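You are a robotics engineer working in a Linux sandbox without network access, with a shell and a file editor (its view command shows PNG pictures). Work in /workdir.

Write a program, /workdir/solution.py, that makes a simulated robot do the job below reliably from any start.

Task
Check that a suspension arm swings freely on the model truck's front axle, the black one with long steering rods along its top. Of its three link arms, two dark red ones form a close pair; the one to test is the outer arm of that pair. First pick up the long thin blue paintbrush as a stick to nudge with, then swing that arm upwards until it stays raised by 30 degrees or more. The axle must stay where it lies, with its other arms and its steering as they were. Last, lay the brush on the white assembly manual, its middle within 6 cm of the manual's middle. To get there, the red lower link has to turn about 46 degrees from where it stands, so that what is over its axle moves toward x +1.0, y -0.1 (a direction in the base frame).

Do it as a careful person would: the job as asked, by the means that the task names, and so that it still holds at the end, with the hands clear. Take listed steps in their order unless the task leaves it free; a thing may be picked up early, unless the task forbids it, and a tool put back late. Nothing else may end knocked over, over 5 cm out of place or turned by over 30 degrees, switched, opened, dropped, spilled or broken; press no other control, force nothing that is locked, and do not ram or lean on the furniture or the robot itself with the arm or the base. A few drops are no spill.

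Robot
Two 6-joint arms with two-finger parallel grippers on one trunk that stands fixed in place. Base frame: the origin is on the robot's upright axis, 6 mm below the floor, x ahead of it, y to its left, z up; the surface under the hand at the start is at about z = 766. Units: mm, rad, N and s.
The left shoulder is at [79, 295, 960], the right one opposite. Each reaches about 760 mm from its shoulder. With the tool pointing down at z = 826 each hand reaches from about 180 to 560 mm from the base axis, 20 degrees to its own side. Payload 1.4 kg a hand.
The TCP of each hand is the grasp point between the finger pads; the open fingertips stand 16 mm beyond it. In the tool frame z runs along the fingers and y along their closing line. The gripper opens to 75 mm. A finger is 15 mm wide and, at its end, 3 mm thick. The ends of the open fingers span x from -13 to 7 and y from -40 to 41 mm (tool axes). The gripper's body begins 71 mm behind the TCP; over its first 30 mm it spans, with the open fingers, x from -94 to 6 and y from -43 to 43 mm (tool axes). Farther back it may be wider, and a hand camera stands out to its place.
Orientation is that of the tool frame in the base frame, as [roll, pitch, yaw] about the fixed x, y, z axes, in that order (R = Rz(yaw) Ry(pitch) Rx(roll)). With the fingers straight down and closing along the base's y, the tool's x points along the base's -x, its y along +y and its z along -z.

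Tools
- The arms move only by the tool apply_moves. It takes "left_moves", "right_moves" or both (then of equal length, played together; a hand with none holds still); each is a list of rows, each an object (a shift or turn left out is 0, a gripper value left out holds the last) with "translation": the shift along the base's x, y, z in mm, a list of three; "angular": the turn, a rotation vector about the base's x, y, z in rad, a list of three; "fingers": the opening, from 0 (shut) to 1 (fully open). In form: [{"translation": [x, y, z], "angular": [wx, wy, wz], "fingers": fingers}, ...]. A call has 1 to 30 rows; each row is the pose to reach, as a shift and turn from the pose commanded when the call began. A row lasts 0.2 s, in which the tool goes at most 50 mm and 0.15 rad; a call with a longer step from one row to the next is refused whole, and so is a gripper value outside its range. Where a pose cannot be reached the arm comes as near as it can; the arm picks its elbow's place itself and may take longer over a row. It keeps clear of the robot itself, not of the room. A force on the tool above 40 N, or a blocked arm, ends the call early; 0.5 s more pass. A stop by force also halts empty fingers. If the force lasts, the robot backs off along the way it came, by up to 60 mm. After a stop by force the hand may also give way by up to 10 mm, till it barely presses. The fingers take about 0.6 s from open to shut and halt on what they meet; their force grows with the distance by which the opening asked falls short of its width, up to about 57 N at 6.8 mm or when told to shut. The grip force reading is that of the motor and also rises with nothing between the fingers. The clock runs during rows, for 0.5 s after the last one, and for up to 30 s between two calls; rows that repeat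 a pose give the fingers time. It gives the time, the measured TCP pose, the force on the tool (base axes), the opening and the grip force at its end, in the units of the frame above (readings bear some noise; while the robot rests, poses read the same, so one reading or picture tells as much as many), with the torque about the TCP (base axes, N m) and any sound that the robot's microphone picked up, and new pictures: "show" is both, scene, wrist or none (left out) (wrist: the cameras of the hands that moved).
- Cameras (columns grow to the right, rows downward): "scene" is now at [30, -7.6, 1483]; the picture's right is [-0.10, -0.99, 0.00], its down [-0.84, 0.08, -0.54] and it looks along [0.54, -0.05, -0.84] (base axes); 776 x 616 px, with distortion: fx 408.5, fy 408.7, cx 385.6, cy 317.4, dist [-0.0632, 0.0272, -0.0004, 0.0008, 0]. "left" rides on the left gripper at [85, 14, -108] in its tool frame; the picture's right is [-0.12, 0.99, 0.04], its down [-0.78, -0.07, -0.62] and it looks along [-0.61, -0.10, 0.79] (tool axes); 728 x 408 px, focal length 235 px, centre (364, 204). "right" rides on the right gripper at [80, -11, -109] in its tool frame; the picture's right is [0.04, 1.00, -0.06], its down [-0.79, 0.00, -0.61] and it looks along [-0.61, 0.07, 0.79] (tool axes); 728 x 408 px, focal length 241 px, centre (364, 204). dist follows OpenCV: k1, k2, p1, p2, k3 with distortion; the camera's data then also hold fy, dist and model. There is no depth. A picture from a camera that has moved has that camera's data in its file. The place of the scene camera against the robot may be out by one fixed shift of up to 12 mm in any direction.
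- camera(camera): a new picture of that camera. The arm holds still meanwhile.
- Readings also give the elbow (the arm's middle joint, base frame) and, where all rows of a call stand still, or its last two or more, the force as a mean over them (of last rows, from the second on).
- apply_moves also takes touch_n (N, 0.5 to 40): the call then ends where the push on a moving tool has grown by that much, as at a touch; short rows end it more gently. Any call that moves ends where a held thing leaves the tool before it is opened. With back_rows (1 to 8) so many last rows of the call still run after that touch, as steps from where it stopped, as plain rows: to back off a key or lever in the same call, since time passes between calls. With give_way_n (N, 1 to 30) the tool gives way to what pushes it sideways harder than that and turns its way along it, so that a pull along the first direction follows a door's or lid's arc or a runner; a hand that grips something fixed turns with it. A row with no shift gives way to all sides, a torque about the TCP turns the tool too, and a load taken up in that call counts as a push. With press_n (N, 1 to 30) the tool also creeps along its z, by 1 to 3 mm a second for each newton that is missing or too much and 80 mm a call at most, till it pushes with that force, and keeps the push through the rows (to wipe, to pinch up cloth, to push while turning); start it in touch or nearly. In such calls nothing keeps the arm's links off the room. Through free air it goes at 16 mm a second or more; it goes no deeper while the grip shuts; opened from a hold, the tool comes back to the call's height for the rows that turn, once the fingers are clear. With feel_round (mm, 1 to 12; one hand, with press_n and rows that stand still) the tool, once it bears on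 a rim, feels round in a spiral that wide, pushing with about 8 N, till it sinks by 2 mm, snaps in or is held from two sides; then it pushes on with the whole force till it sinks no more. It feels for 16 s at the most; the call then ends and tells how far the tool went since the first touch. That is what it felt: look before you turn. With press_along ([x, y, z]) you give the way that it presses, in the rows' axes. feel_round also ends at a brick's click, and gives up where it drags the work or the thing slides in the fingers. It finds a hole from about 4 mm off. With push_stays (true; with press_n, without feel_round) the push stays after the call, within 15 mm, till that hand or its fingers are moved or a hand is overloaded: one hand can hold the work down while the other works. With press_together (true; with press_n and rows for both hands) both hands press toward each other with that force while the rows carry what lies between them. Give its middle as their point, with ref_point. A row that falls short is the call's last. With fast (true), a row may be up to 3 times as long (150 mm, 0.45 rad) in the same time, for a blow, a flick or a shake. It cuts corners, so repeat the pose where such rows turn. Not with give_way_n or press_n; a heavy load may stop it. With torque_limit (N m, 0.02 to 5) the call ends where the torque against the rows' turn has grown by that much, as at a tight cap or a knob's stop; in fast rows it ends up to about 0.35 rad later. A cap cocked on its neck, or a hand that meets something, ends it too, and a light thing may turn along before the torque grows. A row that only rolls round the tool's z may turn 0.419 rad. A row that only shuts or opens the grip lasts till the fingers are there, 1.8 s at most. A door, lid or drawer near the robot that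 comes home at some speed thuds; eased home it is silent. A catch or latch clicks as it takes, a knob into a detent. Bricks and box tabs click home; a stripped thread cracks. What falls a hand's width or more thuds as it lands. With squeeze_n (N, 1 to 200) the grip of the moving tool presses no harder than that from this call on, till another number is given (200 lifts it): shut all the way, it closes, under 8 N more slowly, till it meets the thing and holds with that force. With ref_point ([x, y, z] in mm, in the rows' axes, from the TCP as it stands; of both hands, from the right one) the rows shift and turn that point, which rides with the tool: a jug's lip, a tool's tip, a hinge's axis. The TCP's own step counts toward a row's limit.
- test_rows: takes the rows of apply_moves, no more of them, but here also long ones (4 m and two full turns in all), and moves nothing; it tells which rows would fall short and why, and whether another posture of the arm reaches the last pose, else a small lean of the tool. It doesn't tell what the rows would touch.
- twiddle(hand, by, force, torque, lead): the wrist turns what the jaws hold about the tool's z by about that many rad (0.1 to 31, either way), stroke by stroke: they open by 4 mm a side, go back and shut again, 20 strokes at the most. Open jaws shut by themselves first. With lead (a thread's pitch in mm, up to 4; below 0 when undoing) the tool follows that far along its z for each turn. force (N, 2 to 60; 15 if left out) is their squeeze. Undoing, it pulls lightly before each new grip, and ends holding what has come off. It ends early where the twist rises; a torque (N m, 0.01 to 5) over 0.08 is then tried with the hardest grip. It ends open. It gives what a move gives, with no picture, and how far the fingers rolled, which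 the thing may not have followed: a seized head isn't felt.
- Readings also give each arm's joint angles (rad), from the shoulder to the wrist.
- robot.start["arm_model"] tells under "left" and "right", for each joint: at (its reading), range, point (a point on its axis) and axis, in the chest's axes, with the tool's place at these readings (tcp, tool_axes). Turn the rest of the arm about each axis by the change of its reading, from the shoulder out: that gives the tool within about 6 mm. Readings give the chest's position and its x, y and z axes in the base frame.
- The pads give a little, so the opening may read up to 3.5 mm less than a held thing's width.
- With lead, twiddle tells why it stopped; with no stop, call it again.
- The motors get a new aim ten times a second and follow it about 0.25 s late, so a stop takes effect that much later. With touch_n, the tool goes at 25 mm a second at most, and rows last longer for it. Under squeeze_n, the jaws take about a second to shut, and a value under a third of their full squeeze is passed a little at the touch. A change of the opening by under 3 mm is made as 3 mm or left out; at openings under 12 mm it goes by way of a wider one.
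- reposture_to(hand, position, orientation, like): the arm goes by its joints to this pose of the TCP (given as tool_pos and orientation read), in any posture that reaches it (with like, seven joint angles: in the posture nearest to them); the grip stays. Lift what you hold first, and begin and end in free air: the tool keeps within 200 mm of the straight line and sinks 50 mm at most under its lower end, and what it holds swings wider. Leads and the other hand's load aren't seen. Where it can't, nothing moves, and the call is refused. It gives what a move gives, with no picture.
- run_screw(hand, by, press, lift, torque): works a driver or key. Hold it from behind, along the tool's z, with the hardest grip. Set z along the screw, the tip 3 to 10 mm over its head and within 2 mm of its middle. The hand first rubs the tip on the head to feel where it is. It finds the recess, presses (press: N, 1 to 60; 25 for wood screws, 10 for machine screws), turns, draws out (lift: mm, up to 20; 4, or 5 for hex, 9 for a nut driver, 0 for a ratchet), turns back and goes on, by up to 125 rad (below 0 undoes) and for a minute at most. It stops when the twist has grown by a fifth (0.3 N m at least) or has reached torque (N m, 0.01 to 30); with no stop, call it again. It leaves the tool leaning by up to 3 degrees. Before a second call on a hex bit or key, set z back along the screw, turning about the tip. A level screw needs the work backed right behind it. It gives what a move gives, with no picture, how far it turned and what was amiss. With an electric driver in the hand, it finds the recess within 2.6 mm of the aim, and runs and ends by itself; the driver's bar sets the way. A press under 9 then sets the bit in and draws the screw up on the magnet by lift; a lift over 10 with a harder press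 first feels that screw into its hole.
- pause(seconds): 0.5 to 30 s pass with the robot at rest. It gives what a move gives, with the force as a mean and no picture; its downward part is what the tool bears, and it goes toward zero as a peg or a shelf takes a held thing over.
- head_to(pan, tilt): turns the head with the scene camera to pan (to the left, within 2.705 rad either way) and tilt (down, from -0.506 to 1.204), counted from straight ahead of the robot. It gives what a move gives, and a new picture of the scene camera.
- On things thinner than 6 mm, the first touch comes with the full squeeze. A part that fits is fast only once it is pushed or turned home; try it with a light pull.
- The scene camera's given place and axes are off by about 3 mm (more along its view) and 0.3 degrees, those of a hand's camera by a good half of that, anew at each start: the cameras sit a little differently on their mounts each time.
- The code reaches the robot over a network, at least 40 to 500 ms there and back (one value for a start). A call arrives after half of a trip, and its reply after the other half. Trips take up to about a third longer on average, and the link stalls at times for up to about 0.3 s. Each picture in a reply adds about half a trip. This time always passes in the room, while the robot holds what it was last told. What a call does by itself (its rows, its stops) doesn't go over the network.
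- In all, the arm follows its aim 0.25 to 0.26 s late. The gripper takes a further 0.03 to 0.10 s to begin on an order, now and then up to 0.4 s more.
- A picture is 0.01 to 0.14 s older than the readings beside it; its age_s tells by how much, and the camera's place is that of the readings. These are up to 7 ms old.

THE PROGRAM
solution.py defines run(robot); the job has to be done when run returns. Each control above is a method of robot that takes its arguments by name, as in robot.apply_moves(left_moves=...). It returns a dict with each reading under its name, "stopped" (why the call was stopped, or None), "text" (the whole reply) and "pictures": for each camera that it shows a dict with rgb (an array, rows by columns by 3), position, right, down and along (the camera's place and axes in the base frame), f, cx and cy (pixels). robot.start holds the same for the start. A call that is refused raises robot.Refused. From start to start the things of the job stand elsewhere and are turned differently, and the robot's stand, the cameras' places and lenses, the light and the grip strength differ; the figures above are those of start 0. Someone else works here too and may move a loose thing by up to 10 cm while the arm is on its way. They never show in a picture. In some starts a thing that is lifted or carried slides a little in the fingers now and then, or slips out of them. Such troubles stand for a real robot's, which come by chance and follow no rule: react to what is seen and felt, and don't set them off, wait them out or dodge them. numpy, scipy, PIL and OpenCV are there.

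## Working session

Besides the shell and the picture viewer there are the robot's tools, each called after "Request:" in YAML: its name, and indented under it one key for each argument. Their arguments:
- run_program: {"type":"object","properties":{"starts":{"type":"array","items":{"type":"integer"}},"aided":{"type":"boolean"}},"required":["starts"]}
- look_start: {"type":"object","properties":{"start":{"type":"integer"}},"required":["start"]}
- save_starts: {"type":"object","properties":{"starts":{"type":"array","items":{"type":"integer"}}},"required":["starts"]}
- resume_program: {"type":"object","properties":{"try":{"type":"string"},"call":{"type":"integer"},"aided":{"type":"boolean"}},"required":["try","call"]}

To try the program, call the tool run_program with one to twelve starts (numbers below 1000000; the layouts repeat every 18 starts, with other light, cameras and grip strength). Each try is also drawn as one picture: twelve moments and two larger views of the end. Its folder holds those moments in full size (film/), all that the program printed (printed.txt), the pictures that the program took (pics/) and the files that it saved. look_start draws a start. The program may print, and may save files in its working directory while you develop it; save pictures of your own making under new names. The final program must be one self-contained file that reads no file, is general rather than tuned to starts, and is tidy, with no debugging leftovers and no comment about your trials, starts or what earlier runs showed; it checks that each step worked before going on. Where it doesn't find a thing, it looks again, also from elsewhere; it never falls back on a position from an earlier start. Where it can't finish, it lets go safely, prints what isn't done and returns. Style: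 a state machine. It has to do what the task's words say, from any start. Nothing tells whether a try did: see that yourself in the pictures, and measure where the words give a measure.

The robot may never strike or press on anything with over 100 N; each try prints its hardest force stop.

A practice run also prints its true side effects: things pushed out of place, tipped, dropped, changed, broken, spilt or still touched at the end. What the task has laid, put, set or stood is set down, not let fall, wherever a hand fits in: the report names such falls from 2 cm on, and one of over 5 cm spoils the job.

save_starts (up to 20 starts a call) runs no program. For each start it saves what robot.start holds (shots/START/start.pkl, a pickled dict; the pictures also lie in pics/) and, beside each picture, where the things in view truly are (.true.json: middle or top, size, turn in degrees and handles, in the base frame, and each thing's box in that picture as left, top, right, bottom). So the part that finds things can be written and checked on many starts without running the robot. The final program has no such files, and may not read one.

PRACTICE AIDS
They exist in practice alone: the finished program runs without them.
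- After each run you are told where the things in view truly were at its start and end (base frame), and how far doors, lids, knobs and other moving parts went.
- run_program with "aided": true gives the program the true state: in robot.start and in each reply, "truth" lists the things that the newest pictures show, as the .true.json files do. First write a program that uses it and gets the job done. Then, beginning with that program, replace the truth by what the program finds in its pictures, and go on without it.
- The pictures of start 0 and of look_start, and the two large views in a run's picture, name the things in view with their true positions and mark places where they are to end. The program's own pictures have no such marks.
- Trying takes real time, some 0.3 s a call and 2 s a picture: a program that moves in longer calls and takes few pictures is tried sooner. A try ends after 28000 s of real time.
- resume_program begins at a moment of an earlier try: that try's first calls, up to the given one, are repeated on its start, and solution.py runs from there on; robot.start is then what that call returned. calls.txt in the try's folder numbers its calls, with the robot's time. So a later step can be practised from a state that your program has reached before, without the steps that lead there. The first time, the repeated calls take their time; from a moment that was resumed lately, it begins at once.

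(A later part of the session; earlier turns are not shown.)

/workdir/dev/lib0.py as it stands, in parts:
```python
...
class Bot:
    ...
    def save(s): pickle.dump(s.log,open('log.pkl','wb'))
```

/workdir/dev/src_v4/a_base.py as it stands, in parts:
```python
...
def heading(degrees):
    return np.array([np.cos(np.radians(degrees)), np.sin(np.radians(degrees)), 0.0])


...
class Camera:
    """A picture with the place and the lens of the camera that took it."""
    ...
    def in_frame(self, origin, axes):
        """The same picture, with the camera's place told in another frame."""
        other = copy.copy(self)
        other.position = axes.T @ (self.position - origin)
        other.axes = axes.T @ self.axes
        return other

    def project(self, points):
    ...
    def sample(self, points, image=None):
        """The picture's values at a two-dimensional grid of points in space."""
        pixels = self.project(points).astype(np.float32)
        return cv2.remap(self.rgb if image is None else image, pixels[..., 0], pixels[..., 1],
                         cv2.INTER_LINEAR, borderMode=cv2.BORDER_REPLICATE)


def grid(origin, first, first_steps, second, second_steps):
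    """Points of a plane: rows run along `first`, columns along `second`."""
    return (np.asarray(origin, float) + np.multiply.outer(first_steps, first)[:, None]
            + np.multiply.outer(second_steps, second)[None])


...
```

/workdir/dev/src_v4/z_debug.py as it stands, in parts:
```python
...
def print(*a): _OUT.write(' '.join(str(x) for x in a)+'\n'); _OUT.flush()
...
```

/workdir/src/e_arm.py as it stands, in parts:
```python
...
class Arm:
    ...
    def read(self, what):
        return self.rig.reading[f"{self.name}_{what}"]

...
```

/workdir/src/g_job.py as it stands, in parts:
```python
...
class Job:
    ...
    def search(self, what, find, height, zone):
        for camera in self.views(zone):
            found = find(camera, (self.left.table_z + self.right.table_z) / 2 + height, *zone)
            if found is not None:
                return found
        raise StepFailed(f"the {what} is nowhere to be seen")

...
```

```bash
cd /workdir; cat > dev/mk_manual_cases2.py <<'E'
import pickle,glob,json,re,numpy as np
from PIL import Image
C=pickle.load(open('/workdir/dev/manual_cases.pkl','rb'))
LAY={int(name[4:])%18:T for name,n,p,T in C if name.startswith('shot')}
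def load(p):
    pic=json.load(open(p[:-3]+'json')); pic['rgb']=np.array(Image.open(p).convert('RGB')); return pic
out=[c for c in C]
for d in sorted(glob.glob('/workdir/runs/*_start1[0-9][0-9][0-9]')):
    s=int(d.split('start')[-1])
    P=sorted(glob.glob(d+'/pics/*_scene.png'))
    if s==1050: P=P[3:]+[d+'/pics/099_right.png',d+'/pics/136_right.png']
    else: P=P[-2:]
    for p in P: out.append((f'U{s}#{p[-13:-4]}',p[-9:-4],load(p),LAY[s%18]))
pickle.dump(out,open('/workdir/dev/manual_cases2.pkl','wb')); print(len(out))
E
python dev/mk_manual_cases2.py; nproc; cat > dev/t_mcol.py <<'E'
import pickle,numpy as np
for f in ('a_base',): exec(open(f'/workdir/src/{f}.py').read())
C=pickle.load(open('/workdir/dev/manual_cases2.pkl','rb'))
R=[]
for name,n,p,T in C:
    cam=Camera(p); a=T['yaw']+90
    c=np.array(T['centre'][:2]+[768.])
    u=np.arange(-165,166,3.); v=np.arange(-132,133,3.)
    im=cam.sample(grid(c,heading(a),u,heading(a+90),v))
    d=np.maximum(np.abs(u)[:,None]-139.5,np.abs(v)[None]-108)
    ins=np.median(im[(d<-8)&(d>-25)],axis=0)
    o=im[(d>8)]; o=o[o.mean(1)>0.7*ins.mean()]
    if len(o)<20: continue
    out=np.median(o,axis=0); l=np.log((ins+20)/(out+20))
    R.append((name,ins,out,l.mean(),l[1]-l[0],l[2]-l[1]))
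R.sort(key=lambda r:r[3])
for r in R[:70]: print(r[0],r[1].round(),r[2].round(),'%.3f g-r %.3f b-g %.3f'%r[3:])
A=np.array([r[3:] for r in R]); print(len(A)); print(np.percentile(A,[0,2,10,50,90,98,100],axis=0).round(3))
E
python dev/t_mcol.py
```

```text
363
2
shot227 [116. 115. 111.] [232. 235. 227.] -0.626 g-r -0.021 b-g 0.003
shot3 [204. 179. 180.] [247. 232. 235.] -0.218 g-r -0.057 b-g -0.004
shot53 [207. 196. 197.] [253. 252. 246.] -0.207 g-r -0.043 b-g 0.026
shot207 [202. 208. 190.] [248. 253. 223.] -0.172 g-r 0.012 b-g 0.032
shot17 [202. 196. 202.] [242. 235. 233.] -0.153 g-r -0.001 b-g 0.039
shot215 [203. 219. 224.] [251. 254. 254.] -0.150 g-r 0.058 b-g 0.019
shot223 [193. 201. 214.] [236. 240. 237.] -0.146 g-r 0.024 b-g 0.067
shot243 [216. 203. 219.] [249. 242. 252.] -0.140 g-r -0.030 b-g 0.028
shot18 [184. 186. 192.] [216. 217. 221.] -0.139 g-r 0.003 b-g 0.013
shot209 [216. 205. 203.] [243. 236. 240.] -0.131 g-r -0.020 b-g -0.027
shot203 [180. 169. 183.] [211. 197. 206.] -0.130 g-r 0.005 b-g 0.030
shot233 [191. 200. 191.] [219. 230. 215.] -0.121 g-r -0.004 b-g 0.022
shot43 [227. 212. 206.] [248. 242. 243.] -0.118 g-r -0.040 b-g -0.026
shot255 [207. 212. 208.] [238. 237. 235.] -0.115 g-r 0.025 b-g -0.008
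shot244 [217. 222. 230.] [252. 254. 249.] -0.113 g-r 0.016 b-g 0.051
shot15 [224. 220. 219.] [253. 249. 243.] -0.108 g-r -0.005 b-g 0.022
shot23 [210. 197. 197.] [239. 223. 217.] -0.106 g-r 0.007 b-g 0.024
shot30 [229. 222. 214.] [254. 253. 238.] -0.105 g-r -0.027 b-g 0.024
shot39 [232. 199. 189.] [253. 224. 211.] -0.097 g-r -0.025 b-g 0.009
shot32 [223. 231. 229.] [252. 254. 252.] -0.097 g-r 0.023 b-g 0.000
shot216 [212. 219. 211.] [228. 241. 244.] -0.097 g-r -0.018 b-g -0.048
shot211 [192. 198. 207.] [215. 222. 226.] -0.095 g-r -0.001 b-g 0.025
shot212 [202. 209. 215.] [225. 233. 234.] -0.091 g-r 0.002 b-g 0.022
shot41 [233. 235. 223.] [255. 255. 252.] -0.090 g-r 0.008 b-g -0.037
shot8 [203. 208. 226.] [224. 231. 248.] -0.089 g-r -0.006 b-g 0.008
shot234 [231. 223. 211.] [252. 247. 234.] -0.089 g-r -0.013 b-g 0.000
shot42 [234. 228. 230.] [254. 254. 254.] -0.088 g-r -0.023 b-g 0.008
shot22 [233. 205. 197.] [250. 231. 217.] -0.088 g-r -0.043 b-g 0.019
shot27 [228. 233. 224.] [254. 254. 243.] -0.085 g-r 0.018 b-g 0.004
shot28 [225. 217. 199.] [253. 240. 210.] -0.084 g-r 0.015 b-g 0.049
shot239 [203. 193. 209.] [224. 211. 227.] -0.082 g-r 0.007 b-g 0.005
shot219 [188. 177. 182.] [206. 192. 194.] -0.070 g-r 0.009 b-g 0.018
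shot213 [234. 227. 237.] [252. 247. 253.] -0.070 g-r -0.008 b-g 0.020
shot220 [232. 225. 247.] [253. 249. 254.] -0.067 g-r -0.008 b-g 0.066
shot257 [235. 225. 224.] [254. 245. 237.] -0.067 g-r -0.007 b-g 0.027
shot5 [240. 223. 245.] [254. 252. 254.] -0.066 g-r -0.060 b-g 0.083
shot210 [227. 227. 245.] [249. 247. 252.] -0.064 g-r 0.009 b-g 0.049
shot57 [219. 200. 214.] [227. 216. 233.] -0.061 g-r -0.038 b-g -0.005
shot231 [173. 175. 175.] [188. 189. 182.] -0.060 g-r 0.004 b-g 0.034
shot258 [242. 231. 232.] [253. 250. 246.] -0.058 g-r -0.032 b-g 0.021
shot254 [214. 204. 220.] [230. 218. 230.] -0.057 g-r 0.005 b-g 0.023
shot226 [218. 233. 253.] [240. 253. 255.] -0.056 g-r 0.011 b-g 0.071
shot245 [240. 232. 238.] [254. 249. 252.] -0.054 g-r -0.012 b-g 0.011
shot26 [239. 222. 230.] [248. 241. 244.] -0.054 g-r -0.039 b-g 0.021
U1050#094_scene [215. 236. 240.] [240. 245. 246.] -0.052 g-r 0.064 b-g 0.010
shot45 [205. 195. 214.] [220. 207. 222.] -0.052 g-r 0.009 b-g 0.024
U1050#131_scene [215. 236. 240.] [240. 245. 246.] -0.052 g-r 0.063 b-g 0.011
U1050#123_scene [216. 236. 240.] [240. 245. 246.] -0.052 g-r 0.063 b-g 0.010
shot214 [226. 219. 232.] [244. 234. 238.] -0.051 g-r 0.010 b-g 0.034
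U1050#130_scene [216. 236. 237.] [239. 242. 246.] -0.050 g-r 0.068 b-g -0.014
U1050#122_scene [216. 236. 235.] [237. 241. 246.] -0.049 g-r 0.066 b-g -0.020
shot218 [217. 200. 203.] [233. 212. 209.] -0.048 g-r 0.011 b-g 0.027
shot2 [222. 217. 234.] [236. 230. 243.] -0.048 g-r 0.002 b-g 0.020
shot20 [212. 218. 252.] [228. 233. 255.] -0.047 g-r 0.007 b-g 0.051
U1050#093_scene [216. 236. 236.] [237. 241. 245.] -0.046 g-r 0.067 b-g -0.019
shot13 [254. 234. 238.] [254. 253. 253.] -0.044 g-r -0.073 b-g 0.017
shot56 [229. 229. 211.] [241. 240. 220.] -0.043 g-r 0.003 b-g 0.011
U1050#136_right [206. 209. 190.] [218. 215. 200.] -0.042 g-r 0.026 b-g -0.024
U1050#132_scene [215. 232. 230.] [232. 235. 240.] -0.042 g-r 0.055 b-g -0.025
shot249 [219. 216. 217.] [232. 227. 223.] -0.041 g-r 0.003 b-g 0.020
shot222 [203. 202. 220.] [213. 212. 228.] -0.040 g-r 0.002 b-g 0.012
U1050#124_scene [215. 231. 229.] [231. 234. 239.] -0.040 g-r 0.052 b-g -0.026
shot250 [246. 247. 237.] [254. 254. 253.] -0.039 g-r 0.005 b-g -0.037
U1050#133_scene [215. 231. 229.] [231. 234. 238.] -0.038 g-r 0.054 b-g -0.025
U1039#113_scene [223. 214. 231.] [232. 223. 242.] -0.038 g-r 0.001 b-g -0.007
U1050#099_right [219. 224. 203.] [231. 229. 213.] -0.036 g-r 0.029 b-g -0.023
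U1039#092_scene [223. 215. 232.] [232. 223. 242.] -0.036 g-r -0.000 b-g -0.005
U1050#095_scene [215. 232. 229.] [231. 234. 239.] -0.036 g-r 0.053 b-g -0.027
shot242 [228. 212. 226.] [240. 221. 232.] -0.035 g-r 0.004 b-g 0.020
shot259 [212. 193. 193.] [221. 201. 200.] -0.034 g-r 0.004 b-g 0.006
363
[[-0.626 -0.073 -0.124]
 [-0.14  -0.039 -0.055]
 [-0.063 -0.013 -0.03 ]
 [ 0.049  0.004 -0.001]
 [ 0.237  0.038  0.022]
 [ 0.273  0.066  0.051]
 [ 0.306  0.137  0.083]]
```

```bash
cd /workdir; cat >> dev/t_mcol.py <<'E'
for pre in ('shot','0','U'):
    A=np.array([r[3:] for r in R if r[0].startswith(pre)]); print(pre,len(A),np.percentile(A[:,0],[0,10,25,50,75,90,100]).round(3))
print([(r[0][1:5],round(float(r[3]),2)) for r in sorted(R,key=lambda r:r[0]) if r[0].startswith('U')][::2])
E
python dev/t_mcol.py | tail -4; python - <<'E'
from PIL import Image
import glob
W=Image.new('RGB',(776*2,400*3))
for k,d in enumerate(['runs/050_start1049','runs/050_start1050','runs/050_start1051']):
    P=sorted(glob.glob(d+'/pics/*_scene.png'))
    W.paste(Image.open(P[0]).crop((0,80,776,480)),(0,400*k)); W.paste(Image.open(P[1]).crop((0,80,776,480)),(776,400*k))
W.save('dev/vcmp.png')
E
```

```text
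shot 118 [-0.626 -0.119 -0.084 -0.031 -0.002  0.094  0.254]
0 103 [-0.012  0.     0.004  0.06   0.185  0.245  0.306]
U 142 [-0.052 -0.032  0.033  0.14   0.212  0.246  0.291]
[('1000', 0.22), ('1001', 0.13), ('1002', -0.01), ('1003', 0.05), ('1004', 0.02), ('1005', -0.0), ('1006', 0.03), ('1007', 0.18), ('1008', 0.15), ('1009', 0.2), ('1010', 0.03), ('1011', 0.21), ('1011', 0.21), ('1011', 0.21), ('1011', 0.21), ('1011', 0.21), ('1011', 0.21), ('1012', 0.09), ('1013', 0.27), ('1014', 0.06), ('1015', 0.16), ('1016', 0.1), ('1016', 0.1), ('1017', 0.09), ('1018', 0.0), ('1019', 0.2), ('1020', 0.14), ('1021', -0.02), ('1022', 0.05), ('1023', 0.08), ('1024', 0.23), ('1025', 0.24), ('1026', 0.21), ('1027', 0.09), ('1028', 0.24), ('1029', 0.06), ('1030', 0.27), ('1030', 0.27), ('1030', 0.27), ('1030', 0.27), ('1030', 0.27), ('1031', 0.24), ('1032', 0.15), ('1033', 0.29), ('1034', 0.23), ('1035', 0.19), ('1036', 0.03), ('1037', 0.22), ('1038', 0.09), ('1039', -0.04), ('1040', 0.03), ('1041', 0.14), ('1042', 0.02), ('1043', 0.06), ('1044', 0.14), ('1044', 0.2), ('1044', 0.2), ('1045', 0.24), ('1046', 0.15), ('1047', 0.25), ('1048', 0.02), ('1049', 0.11), ('1050', -0.05), ('1050', -0.03), ('1050', -0.05), ('1050', -0.04), ('1050', -0.05), ('1050', -0.04), ('1051', 0.24), ('1052', 0.16), ('1053', 0.05)]
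```

View /workdir/dev/vcmp.png

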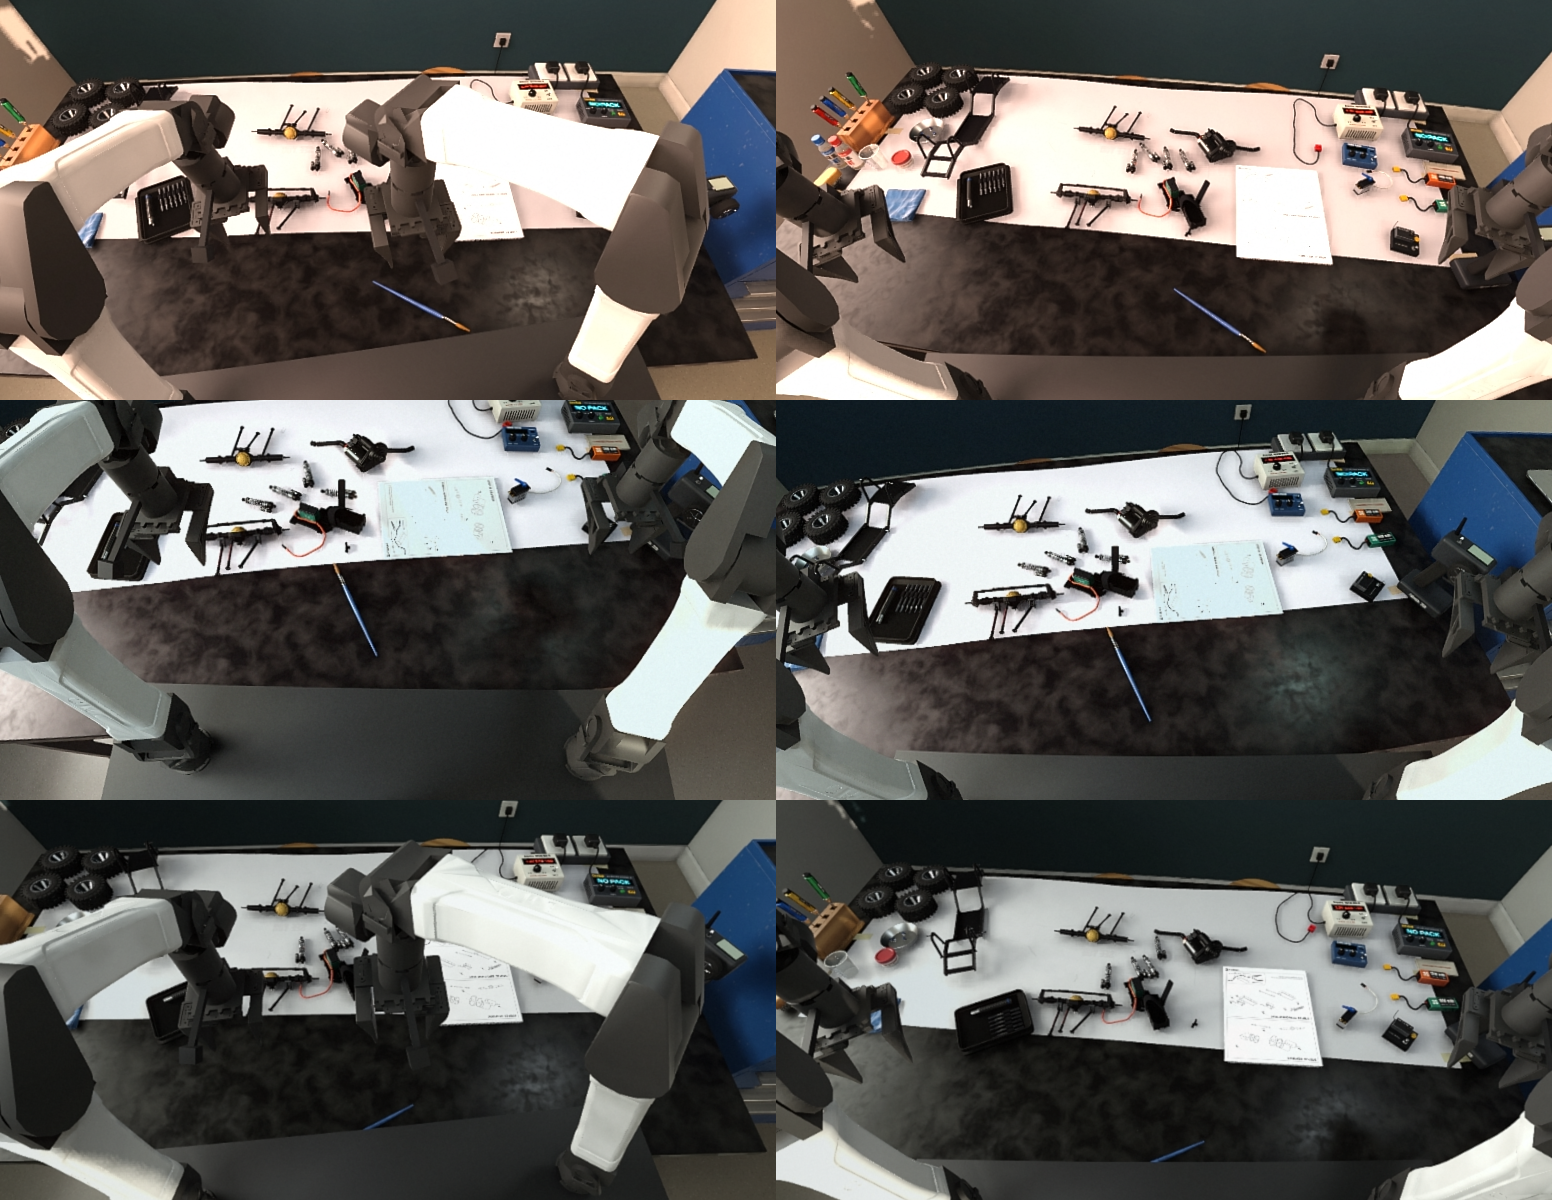

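```bash
cd /workdir; sed -n 1,135p src/e_arm.py; cat dev/y_views.py
```

```text
# --------------------------------------------------------------------------- the arms

FULL_OPENING, PICK_OPENING, NARROW_OPENING = 75.0, 36.0, 18.0
FINGERTIP = np.array([[7.0, 0.0, 16.0], [-13.0, 0.0, 16.0]])       # its corners in the tool frame
TABLE_GUESS = 764.0                                                # until the hand has touched the table
FRICTION_LAG = np.array([0.004, 0.013, 0.0, 0.010, 0.005, 0.004, 0.006])   # rad that a joint trails its aim


def in_steps(poses, length, angle):
    """The way from the first pose through the others, in steps of at most this length and angle."""
    result = []
    for (position, axes), (goal, goal_axes) in zip(poses, poses[1:]):
        shift, spin = np.asarray(goal, float) - position, turn_vector(goal_axes @ axes.T)
        count = int(np.ceil(max(np.linalg.norm(shift) / length, np.linalg.norm(spin) / angle, 1.0)))
        result += [(position + shift * part, turn(spin * part) @ axes) for part in np.arange(1, count + 1) / count]
    return result


class Arm:
    """One arm. It aims each joint ahead by the lag that friction causes, and learns that lag as it moves."""

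    def __init__(self, rig, name):
        self.rig, self.name = rig, name
        start = rig.reading
        model = start["arm_model"][name]
        chest = np.array(start["chest position"], float)
        self.home = np.array(model["at"], float)
        self.limits = np.array(model["range"], float)
        self.points = np.array(model["point"], float) + chest
        self.hinges = np.array(model["axis"], float)
        self.home_pose = np.array(model["tcp"], float) + chest, np.array(model["tool_axes"], float).T
        self.base = self.points[0]
        self.mount = Camera(start["pictures"][name]).in_frame(*self.pose)
        self.table_z = TABLE_GUESS
        self.stand_margin = 2.0
        self.forget_aim()

    def forget_aim(self):
        self.aim = self.pose
        self.lead = np.zeros(7)
        self.lag_up, self.lag_down = FRICTION_LAG.copy(), -FRICTION_LAG

    def read(self, what):
        return self.rig.reading[f"{self.name}_{what}"]

    @property
    def position(self):
        return np.array(self.read("tool_pos"), float)

    @property
    def axes(self):
        return Rotation.from_euler("xyz", self.read("orientation")).as_matrix()

    @property
    def pose(self):
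        return self.position, self.axes

    @property
    def opening(self):
        return self.read("grip_width")

    @property
    def holding(self):
        """Whether the fingers stand as far apart as the brush is thick."""
        return 1.2 < self.opening < 13

    def forward(self, joints):
        """The tool's position and axes at these joint angles, and their Jacobian."""
        rotation, shift, hinges, points = np.eye(3), np.zeros(3), [], []
        steps = turn(self.hinges * (joints - self.home)[:, None])
        for hinge, point, step in zip(self.hinges, self.points, steps):
            hinges.append(rotation @ hinge)
            points.append(rotation @ point + shift)
            shift = shift + rotation @ (point - step @ point)
            rotation = rotation @ step
        position = rotation @ self.home_pose[0] + shift
        jacobian = np.hstack([np.cross(hinges, position - points), 200 * np.array(hinges)]).T
        return position, rotation @ self.home_pose[1], jacobian

    def inverse(self, position, axes, joints=None):
        """The joint angles that come nearest to a pose, and by how much they miss it."""
        if joints is None:
            bearing = np.radians(azimuth(position - self.base)) * np.sign(self.hinges[0, 2])
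            joints = np.r_[bearing, self.home[1:6], 0.0]
        for _ in range(40):
            at, at_axes, jacobian = self.forward(joints)
            error = np.r_[position - at, 200 * turn_vector(axes @ at_axes.T)]
            if np.linalg.norm(error) < 0.03:
                break
            for _ in range(3):             # the other joints make up for those that stand at their stops
                step = np.linalg.solve(jacobian.T @ jacobian + 50 * np.eye(7), jacobian.T @ error)
                jacobian[:, joints == np.where(step < 0, *self.limits.T)] = 0.0
            joints = np.clip(joints + step * min(1.0, 0.5 / np.abs(step).max()), *self.limits.T)
        return joints, float(np.linalg.norm(error))

    def room(self, position, axes):
        """The least room (rad) that a joint has at a pose; below 0 out of reach."""
        joints, miss = self.inverse(position, axes)
        free = np.minimum(joints - self.limits[:, 0], self.limits[:, 1] - joints)
        free[3] = min(free[3], (joints[3] - 0.45) / 2)         # the elbow is not to straighten
        return -1.0 if miss > 1.0 else np.delete(free, 2).min()

    def hull(self, position, axes, opening):
        """The balls (x, y, z, radius) that the robot keeps off itself: six about the fingers, then the hand's."""
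        fingers = (5, opening / 2 + 1, 14, 18), (-3, opening / 2, -13, 28), (0, opening / 2 + 19, -53, 22)
        body = (0, 31, -72, 23), (-80, 7, -71, 53)
        camera = (*(self.mount.position + (15, 0, -10)), 24)
        pairs = [(x, side * y, z, radius) for x, y, z, radius in fingers + body for side in (1, -1)]
        balls = np.array([*pairs, camera])
        return np.column_stack([position + balls[:, :3] @ axes.T, balls[:, 3]])

    def stand_gap(self, position, axes, opening):
        """How much nearer to the stand the hand may come than it is at a pose. The fingertips fit under its edge."""
        x, _, z, radius = self.hull(position, axes, opening).T
        below = np.maximum(STAND_BOTTOM - 0.42 * radius - z, 0.0)
        gaps = x - radius + below - STAND_FRONT - self.stand_margin
        return gaps[z - radius < STAND_TOP + self.stand_margin].min(initial=np.inf)

    def off_stand(self, position, axes, opening, gap=0.0):
        """The pose, moved out if it leaves less than this gap to the stand."""
        return position + np.clip(gap - self.stand_gap(position, axes, opening), 0, 60) * heading(0), axes

    def plan(self, waypoints, speed):
        """The joints' aims that lead through the waypoints, and which way each joint turns last."""
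        joints, _ = self.inverse(*self.pose, np.array(self.read("joint angles"), float))
        resting, lead, way, aims = joints, self.lead, np.zeros(7), []
        for pose in in_steps([self.pose, *waypoints], 0.2 * speed, 0.115):
            joints, miss = self.inverse(*pose, joints)
            if miss > 25:
                raise StepFailed(f"the way leads out of the {self.name} arm's reach")
            moving = np.abs(joints - resting) > 0.0015
            way = np.where(moving, np.sign(joints - resting), way)
            resting = np.where(moving, joints, resting)
            lead = np.where(way > 0, self.lag_up, np.where(way < 0, self.lag_down, lead))

def run(robot):
    j=Job(robot); j.park(); j.scene=j.rig.look(*HEAD_POSES[0])
    for c in j.views(np.mean(MANUAL_ZONE,axis=1)):
        m=find_manual(c,768.7,*MANUAL_ZONE); b=find_brush(c,768.7,*BRUSH_ZONE); a=find_axle(c,764,*AXLE_ZONE)
        print('VIEW',c.position,'manual',m and round(flat_distance(m.middle,TRUTH['assembly manual']['centre'])),'brush',b and round(flat_distance(b.middle,TRUTH['grease brush']['centre'])),'axle',a and round(flat_distance(a.origin,TRUTH['red lower link']['pivot'])))
```

```bash
cd /workdir; python - <<'E'
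import pickle,numpy as np
from PIL import Image
C=pickle.load(open('/workdir/dev/manual_cases2.pkl','rb'))
H=[c for c in C if c[1]=='right']
print([c[0] for c in H])
W=Image.new('RGB',(485*3,272*((len(H)+2)//3)))
for k,c in enumerate(H): W.paste(Image.fromarray(np.uint8(c[2]['rgb'])).resize((485,272)),(485*(k%3),272*(k//3)))
W.save('dev/vhand.png')
E
```

```text
['043_start122#11', '043_start122#13', '043_start122#15', '043_start122#17', '043_start240#11', '043_start240#13', '043_start240#15', '043_start240#17', '043_start36#11', '043_start36#13', '043_start36#15', '043_start36#17', 'U1050#099_right', 'U1050#136_right']
```

View /workdir/dev/vhand.png

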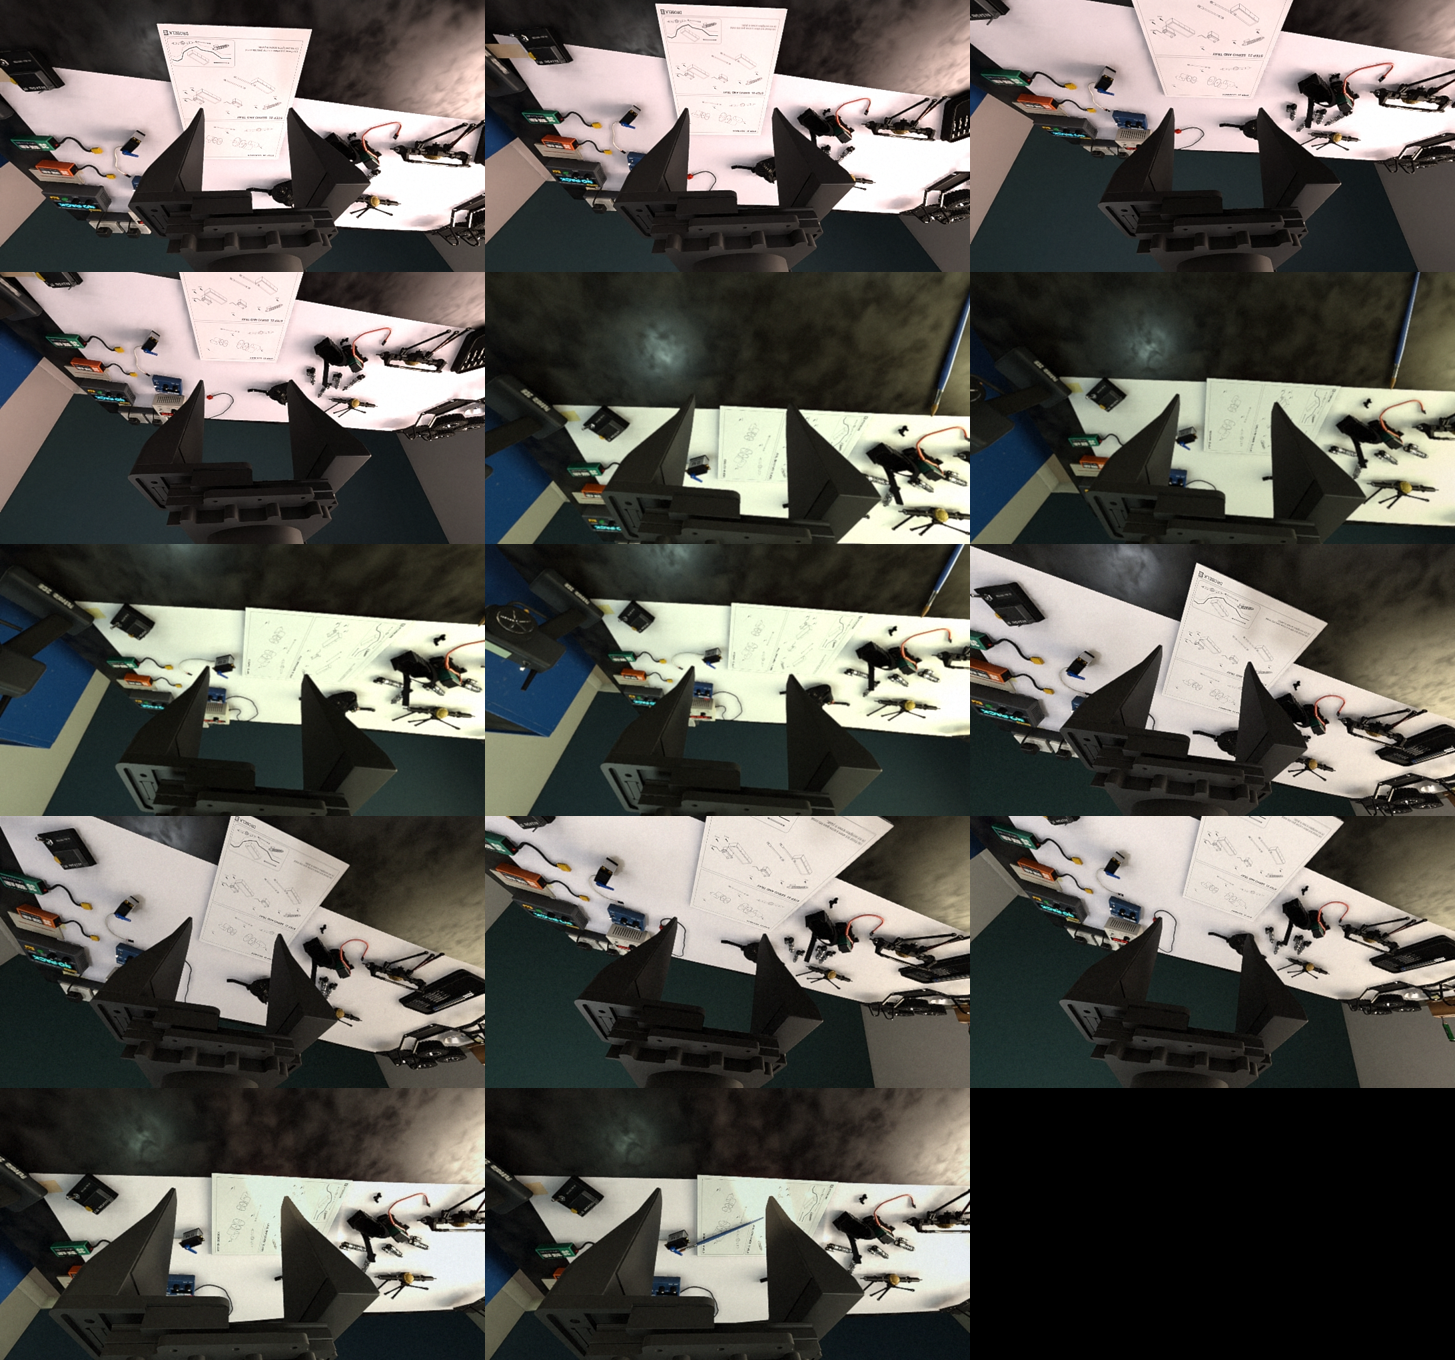

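Request:
save_starts:
  starts: [1050,122]

```text
shots/1050: start.pkl, pics/000_scene.true.json, pics/000_right.true.json, pics/000_left.true.json
shots/122: start.pkl, pics/000_scene.true.json, pics/000_right.true.json, pics/000_left.true.json
```

```bash
cd /workdir; sed -n 135,229p src/e_arm.py; cat > dev/t_fmask.py <<'E'
import pickle,numpy as np,re,sys
from PIL import Image
sys.path.insert(0,'dev')
exec(open('src/a_base.py').read())
C=pickle.load(open('/workdir/dev/manual_cases2.pkl','rb'))
H=[c for c in C if c[1]=='right' and re.search('#13$|#099',c[0])]
W=Image.new('RGB',(728*2,408*2))
for k,c in enumerate(H):
    s=int(re.search(r'(?:start|U)(\d+)',c[0]).group(1)); st=pickle.load(open(f'shots/{s}/start.pkl','rb'))
    mount=Camera(st['pictures']['right']).in_frame(np.array(st['right_tool_pos']),Rotation.from_euler('xyz',st['right_orientation']).as_matrix())
    im=np.uint8(255*(np.array(c[2]['rgb'])/255)**0.5).copy()
    F=np.array([(7,0,16),(-13,0,16),(7,3,16),(-13,3,16),(22,0,-62),(22,36,-62),(-40,0,-55)],float)
    for side in (1,-1):
        px=mount.project((F+(0,37.5,0))*(1,side,1))
        cv2.polylines(im,[cv2.convexHull(np.int32(px))],True,(255,0,0),1)
    W.paste(Image.fromarray(im),(728*(k%2),408*(k//2)))
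W.save('dev/vmask.png')
E
python dev/t_fmask.py
```

```text
            lead = np.where(way > 0, self.lag_up, np.where(way < 0, self.lag_down, lead))
            aims.append(np.clip(resting + lead, *0.985 * self.limits.T))
        return aims, way

    def rows(self, poses):
        """The poses as steps from the present aim."""
        return [{"translation": (position - self.aim[0]).tolist(),
                 "angular": turn_vector(axes @ self.aim[1].T).tolist()} for position, axes in poses]

    def send(self, rows, **options):
        reply = self.rig.call("apply_moves", **{f"{self.name}_moves": rows}, **options)
        if "would meet the robot's body" in reply["text"]:
            self.stand_margin += 2.0
        if reply["stopped"] or "out of reach" in reply["text"]:
            self.forget_aim()
            raise StepFailed(f"the {self.name} arm was stopped: {reply['stopped'] or 'out of reach'}")

    def move(self, *waypoints, speed=180.0, touching=False):
        """Go through the waypoints (position, axes). `touching` says that something may hold the tool back."""
        aims, way = self.plan(waypoints, speed)
        poses = [self.off_stand(*self.forward(joints)[:2], self.opening) for joints in aims + aims[-1:]]
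        poses = in_steps([self.aim, *poses], 48.0, 0.145)
        for first in range(0, len(poses), 30):
            part = poses[first:first + 30]
            self.send(self.rows(part))
            self.aim = part[-1]
        self.lead = np.clip(self.inverse(*self.aim, aims[-1])[0] - self.inverse(*self.pose, aims[-1])[0], -0.03, 0.03)
        if touching:
            self.lead = np.clip(self.lead, self.lag_down, self.lag_up)
        elif np.linalg.norm(self.position - waypoints[-1][0]) > 25:
            raise StepFailed(f"the {self.name} arm does not get where it should")
        else:
            self.lag_up = np.where(way > 0, 0.3 * self.lag_up + 0.7 * self.lead, self.lag_up)
            self.lag_down = np.where(way < 0, 0.3 * self.lag_down + 0.7 * self.lead, self.lag_down)

    def rise(self, by, **options):
        """Move up, and a little away from the stand where the hand is close to it."""
        self.move(self.off_stand(self.position + by * UP, self.axes, self.opening, max(by, 0) / 8), **options)

    def grip(self, opening, squeeze=200.0):
        """Move only the fingers, and wait for them."""
        self.send([{"fingers": opening / FULL_OPENING}] * 4, squeeze_n=squeeze)

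    def joint_way(self, start, goal):
        """Poses from one pose to another as the joints turn evenly, so that none runs into its limit."""
        first, last = self.inverse(*start)[0], self.inverse(*goal)[0]
        count = int(np.abs(last - first).max() / 0.33) + 2
        return [self.forward(joints)[:2] for joints in np.linspace(first, last, count)]

    def travel(self, pose):
        """Go to a pose at a height that clears the stand and the things on the table."""
        clear = max(self.table_z + 130, STAND_TOP + 48)
        high = [(at_height(at, max(at[2], clear)), axes) for at, axes in (self.pose, pose)]
        self.move(*self.joint_way(*high), pose)

    def touch_down(self, position, axes):
        """Lower the hand past a pose till the fingertips bear on what is below, and tell its height."""
        way = [(position, axes)]
        give = np.clip((flat_distance(position, self.base) - 170) / 10, 0, 12)         # a folded arm is stiff
        for depth in np.arange(give, 67, 6):
            self.move(*way, (position - depth * UP, axes), speed=40, touching=True)
            way = []
            held_back = self.position[2] - (position[2] - depth)
            if held_back > (3 if self.read("contact_force")[2] > 10 else 7):
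                return self.position[2] + (FINGERTIP @ self.axes[2]).min() - abs(self.axes[2, 1]) * self.opening / 2
        raise StepFailed("the fingers do not meet the table")

    def bear_lightly(self):
        """Keep the fingertips on the table with a few newtons. The arm is the softer the farther it reaches."""
        self.rise(-np.clip(flat_distance(self.position, self.base) / 42, 4, 8), touching=True)

    def look(self):
        return Camera(self.rig.call("camera", camera=self.name)["pictures"][self.name])


class Rig:
    """The robot with its latest readings."""

    def __init__(self, robot):
        self.robot = robot
        self.reading = robot.start
        self.left, self.right = Arm(self, "left"), Arm(self, "right")

    def call(self, control, **arguments):
        try:
            reply = getattr(self.robot, control)(**arguments)
        except self.robot.Refused as refusal:
            raise StepFailed(f"{control} was refused: {refusal}") from refusal
        if "left_tool_pos" in reply:
            self.reading = reply
        return reply

    def look(self, pan=0.0, tilt=1.0):
        return Camera(self.call("head_to", pan=pan, tilt=tilt)["pictures"]["scene"])
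```

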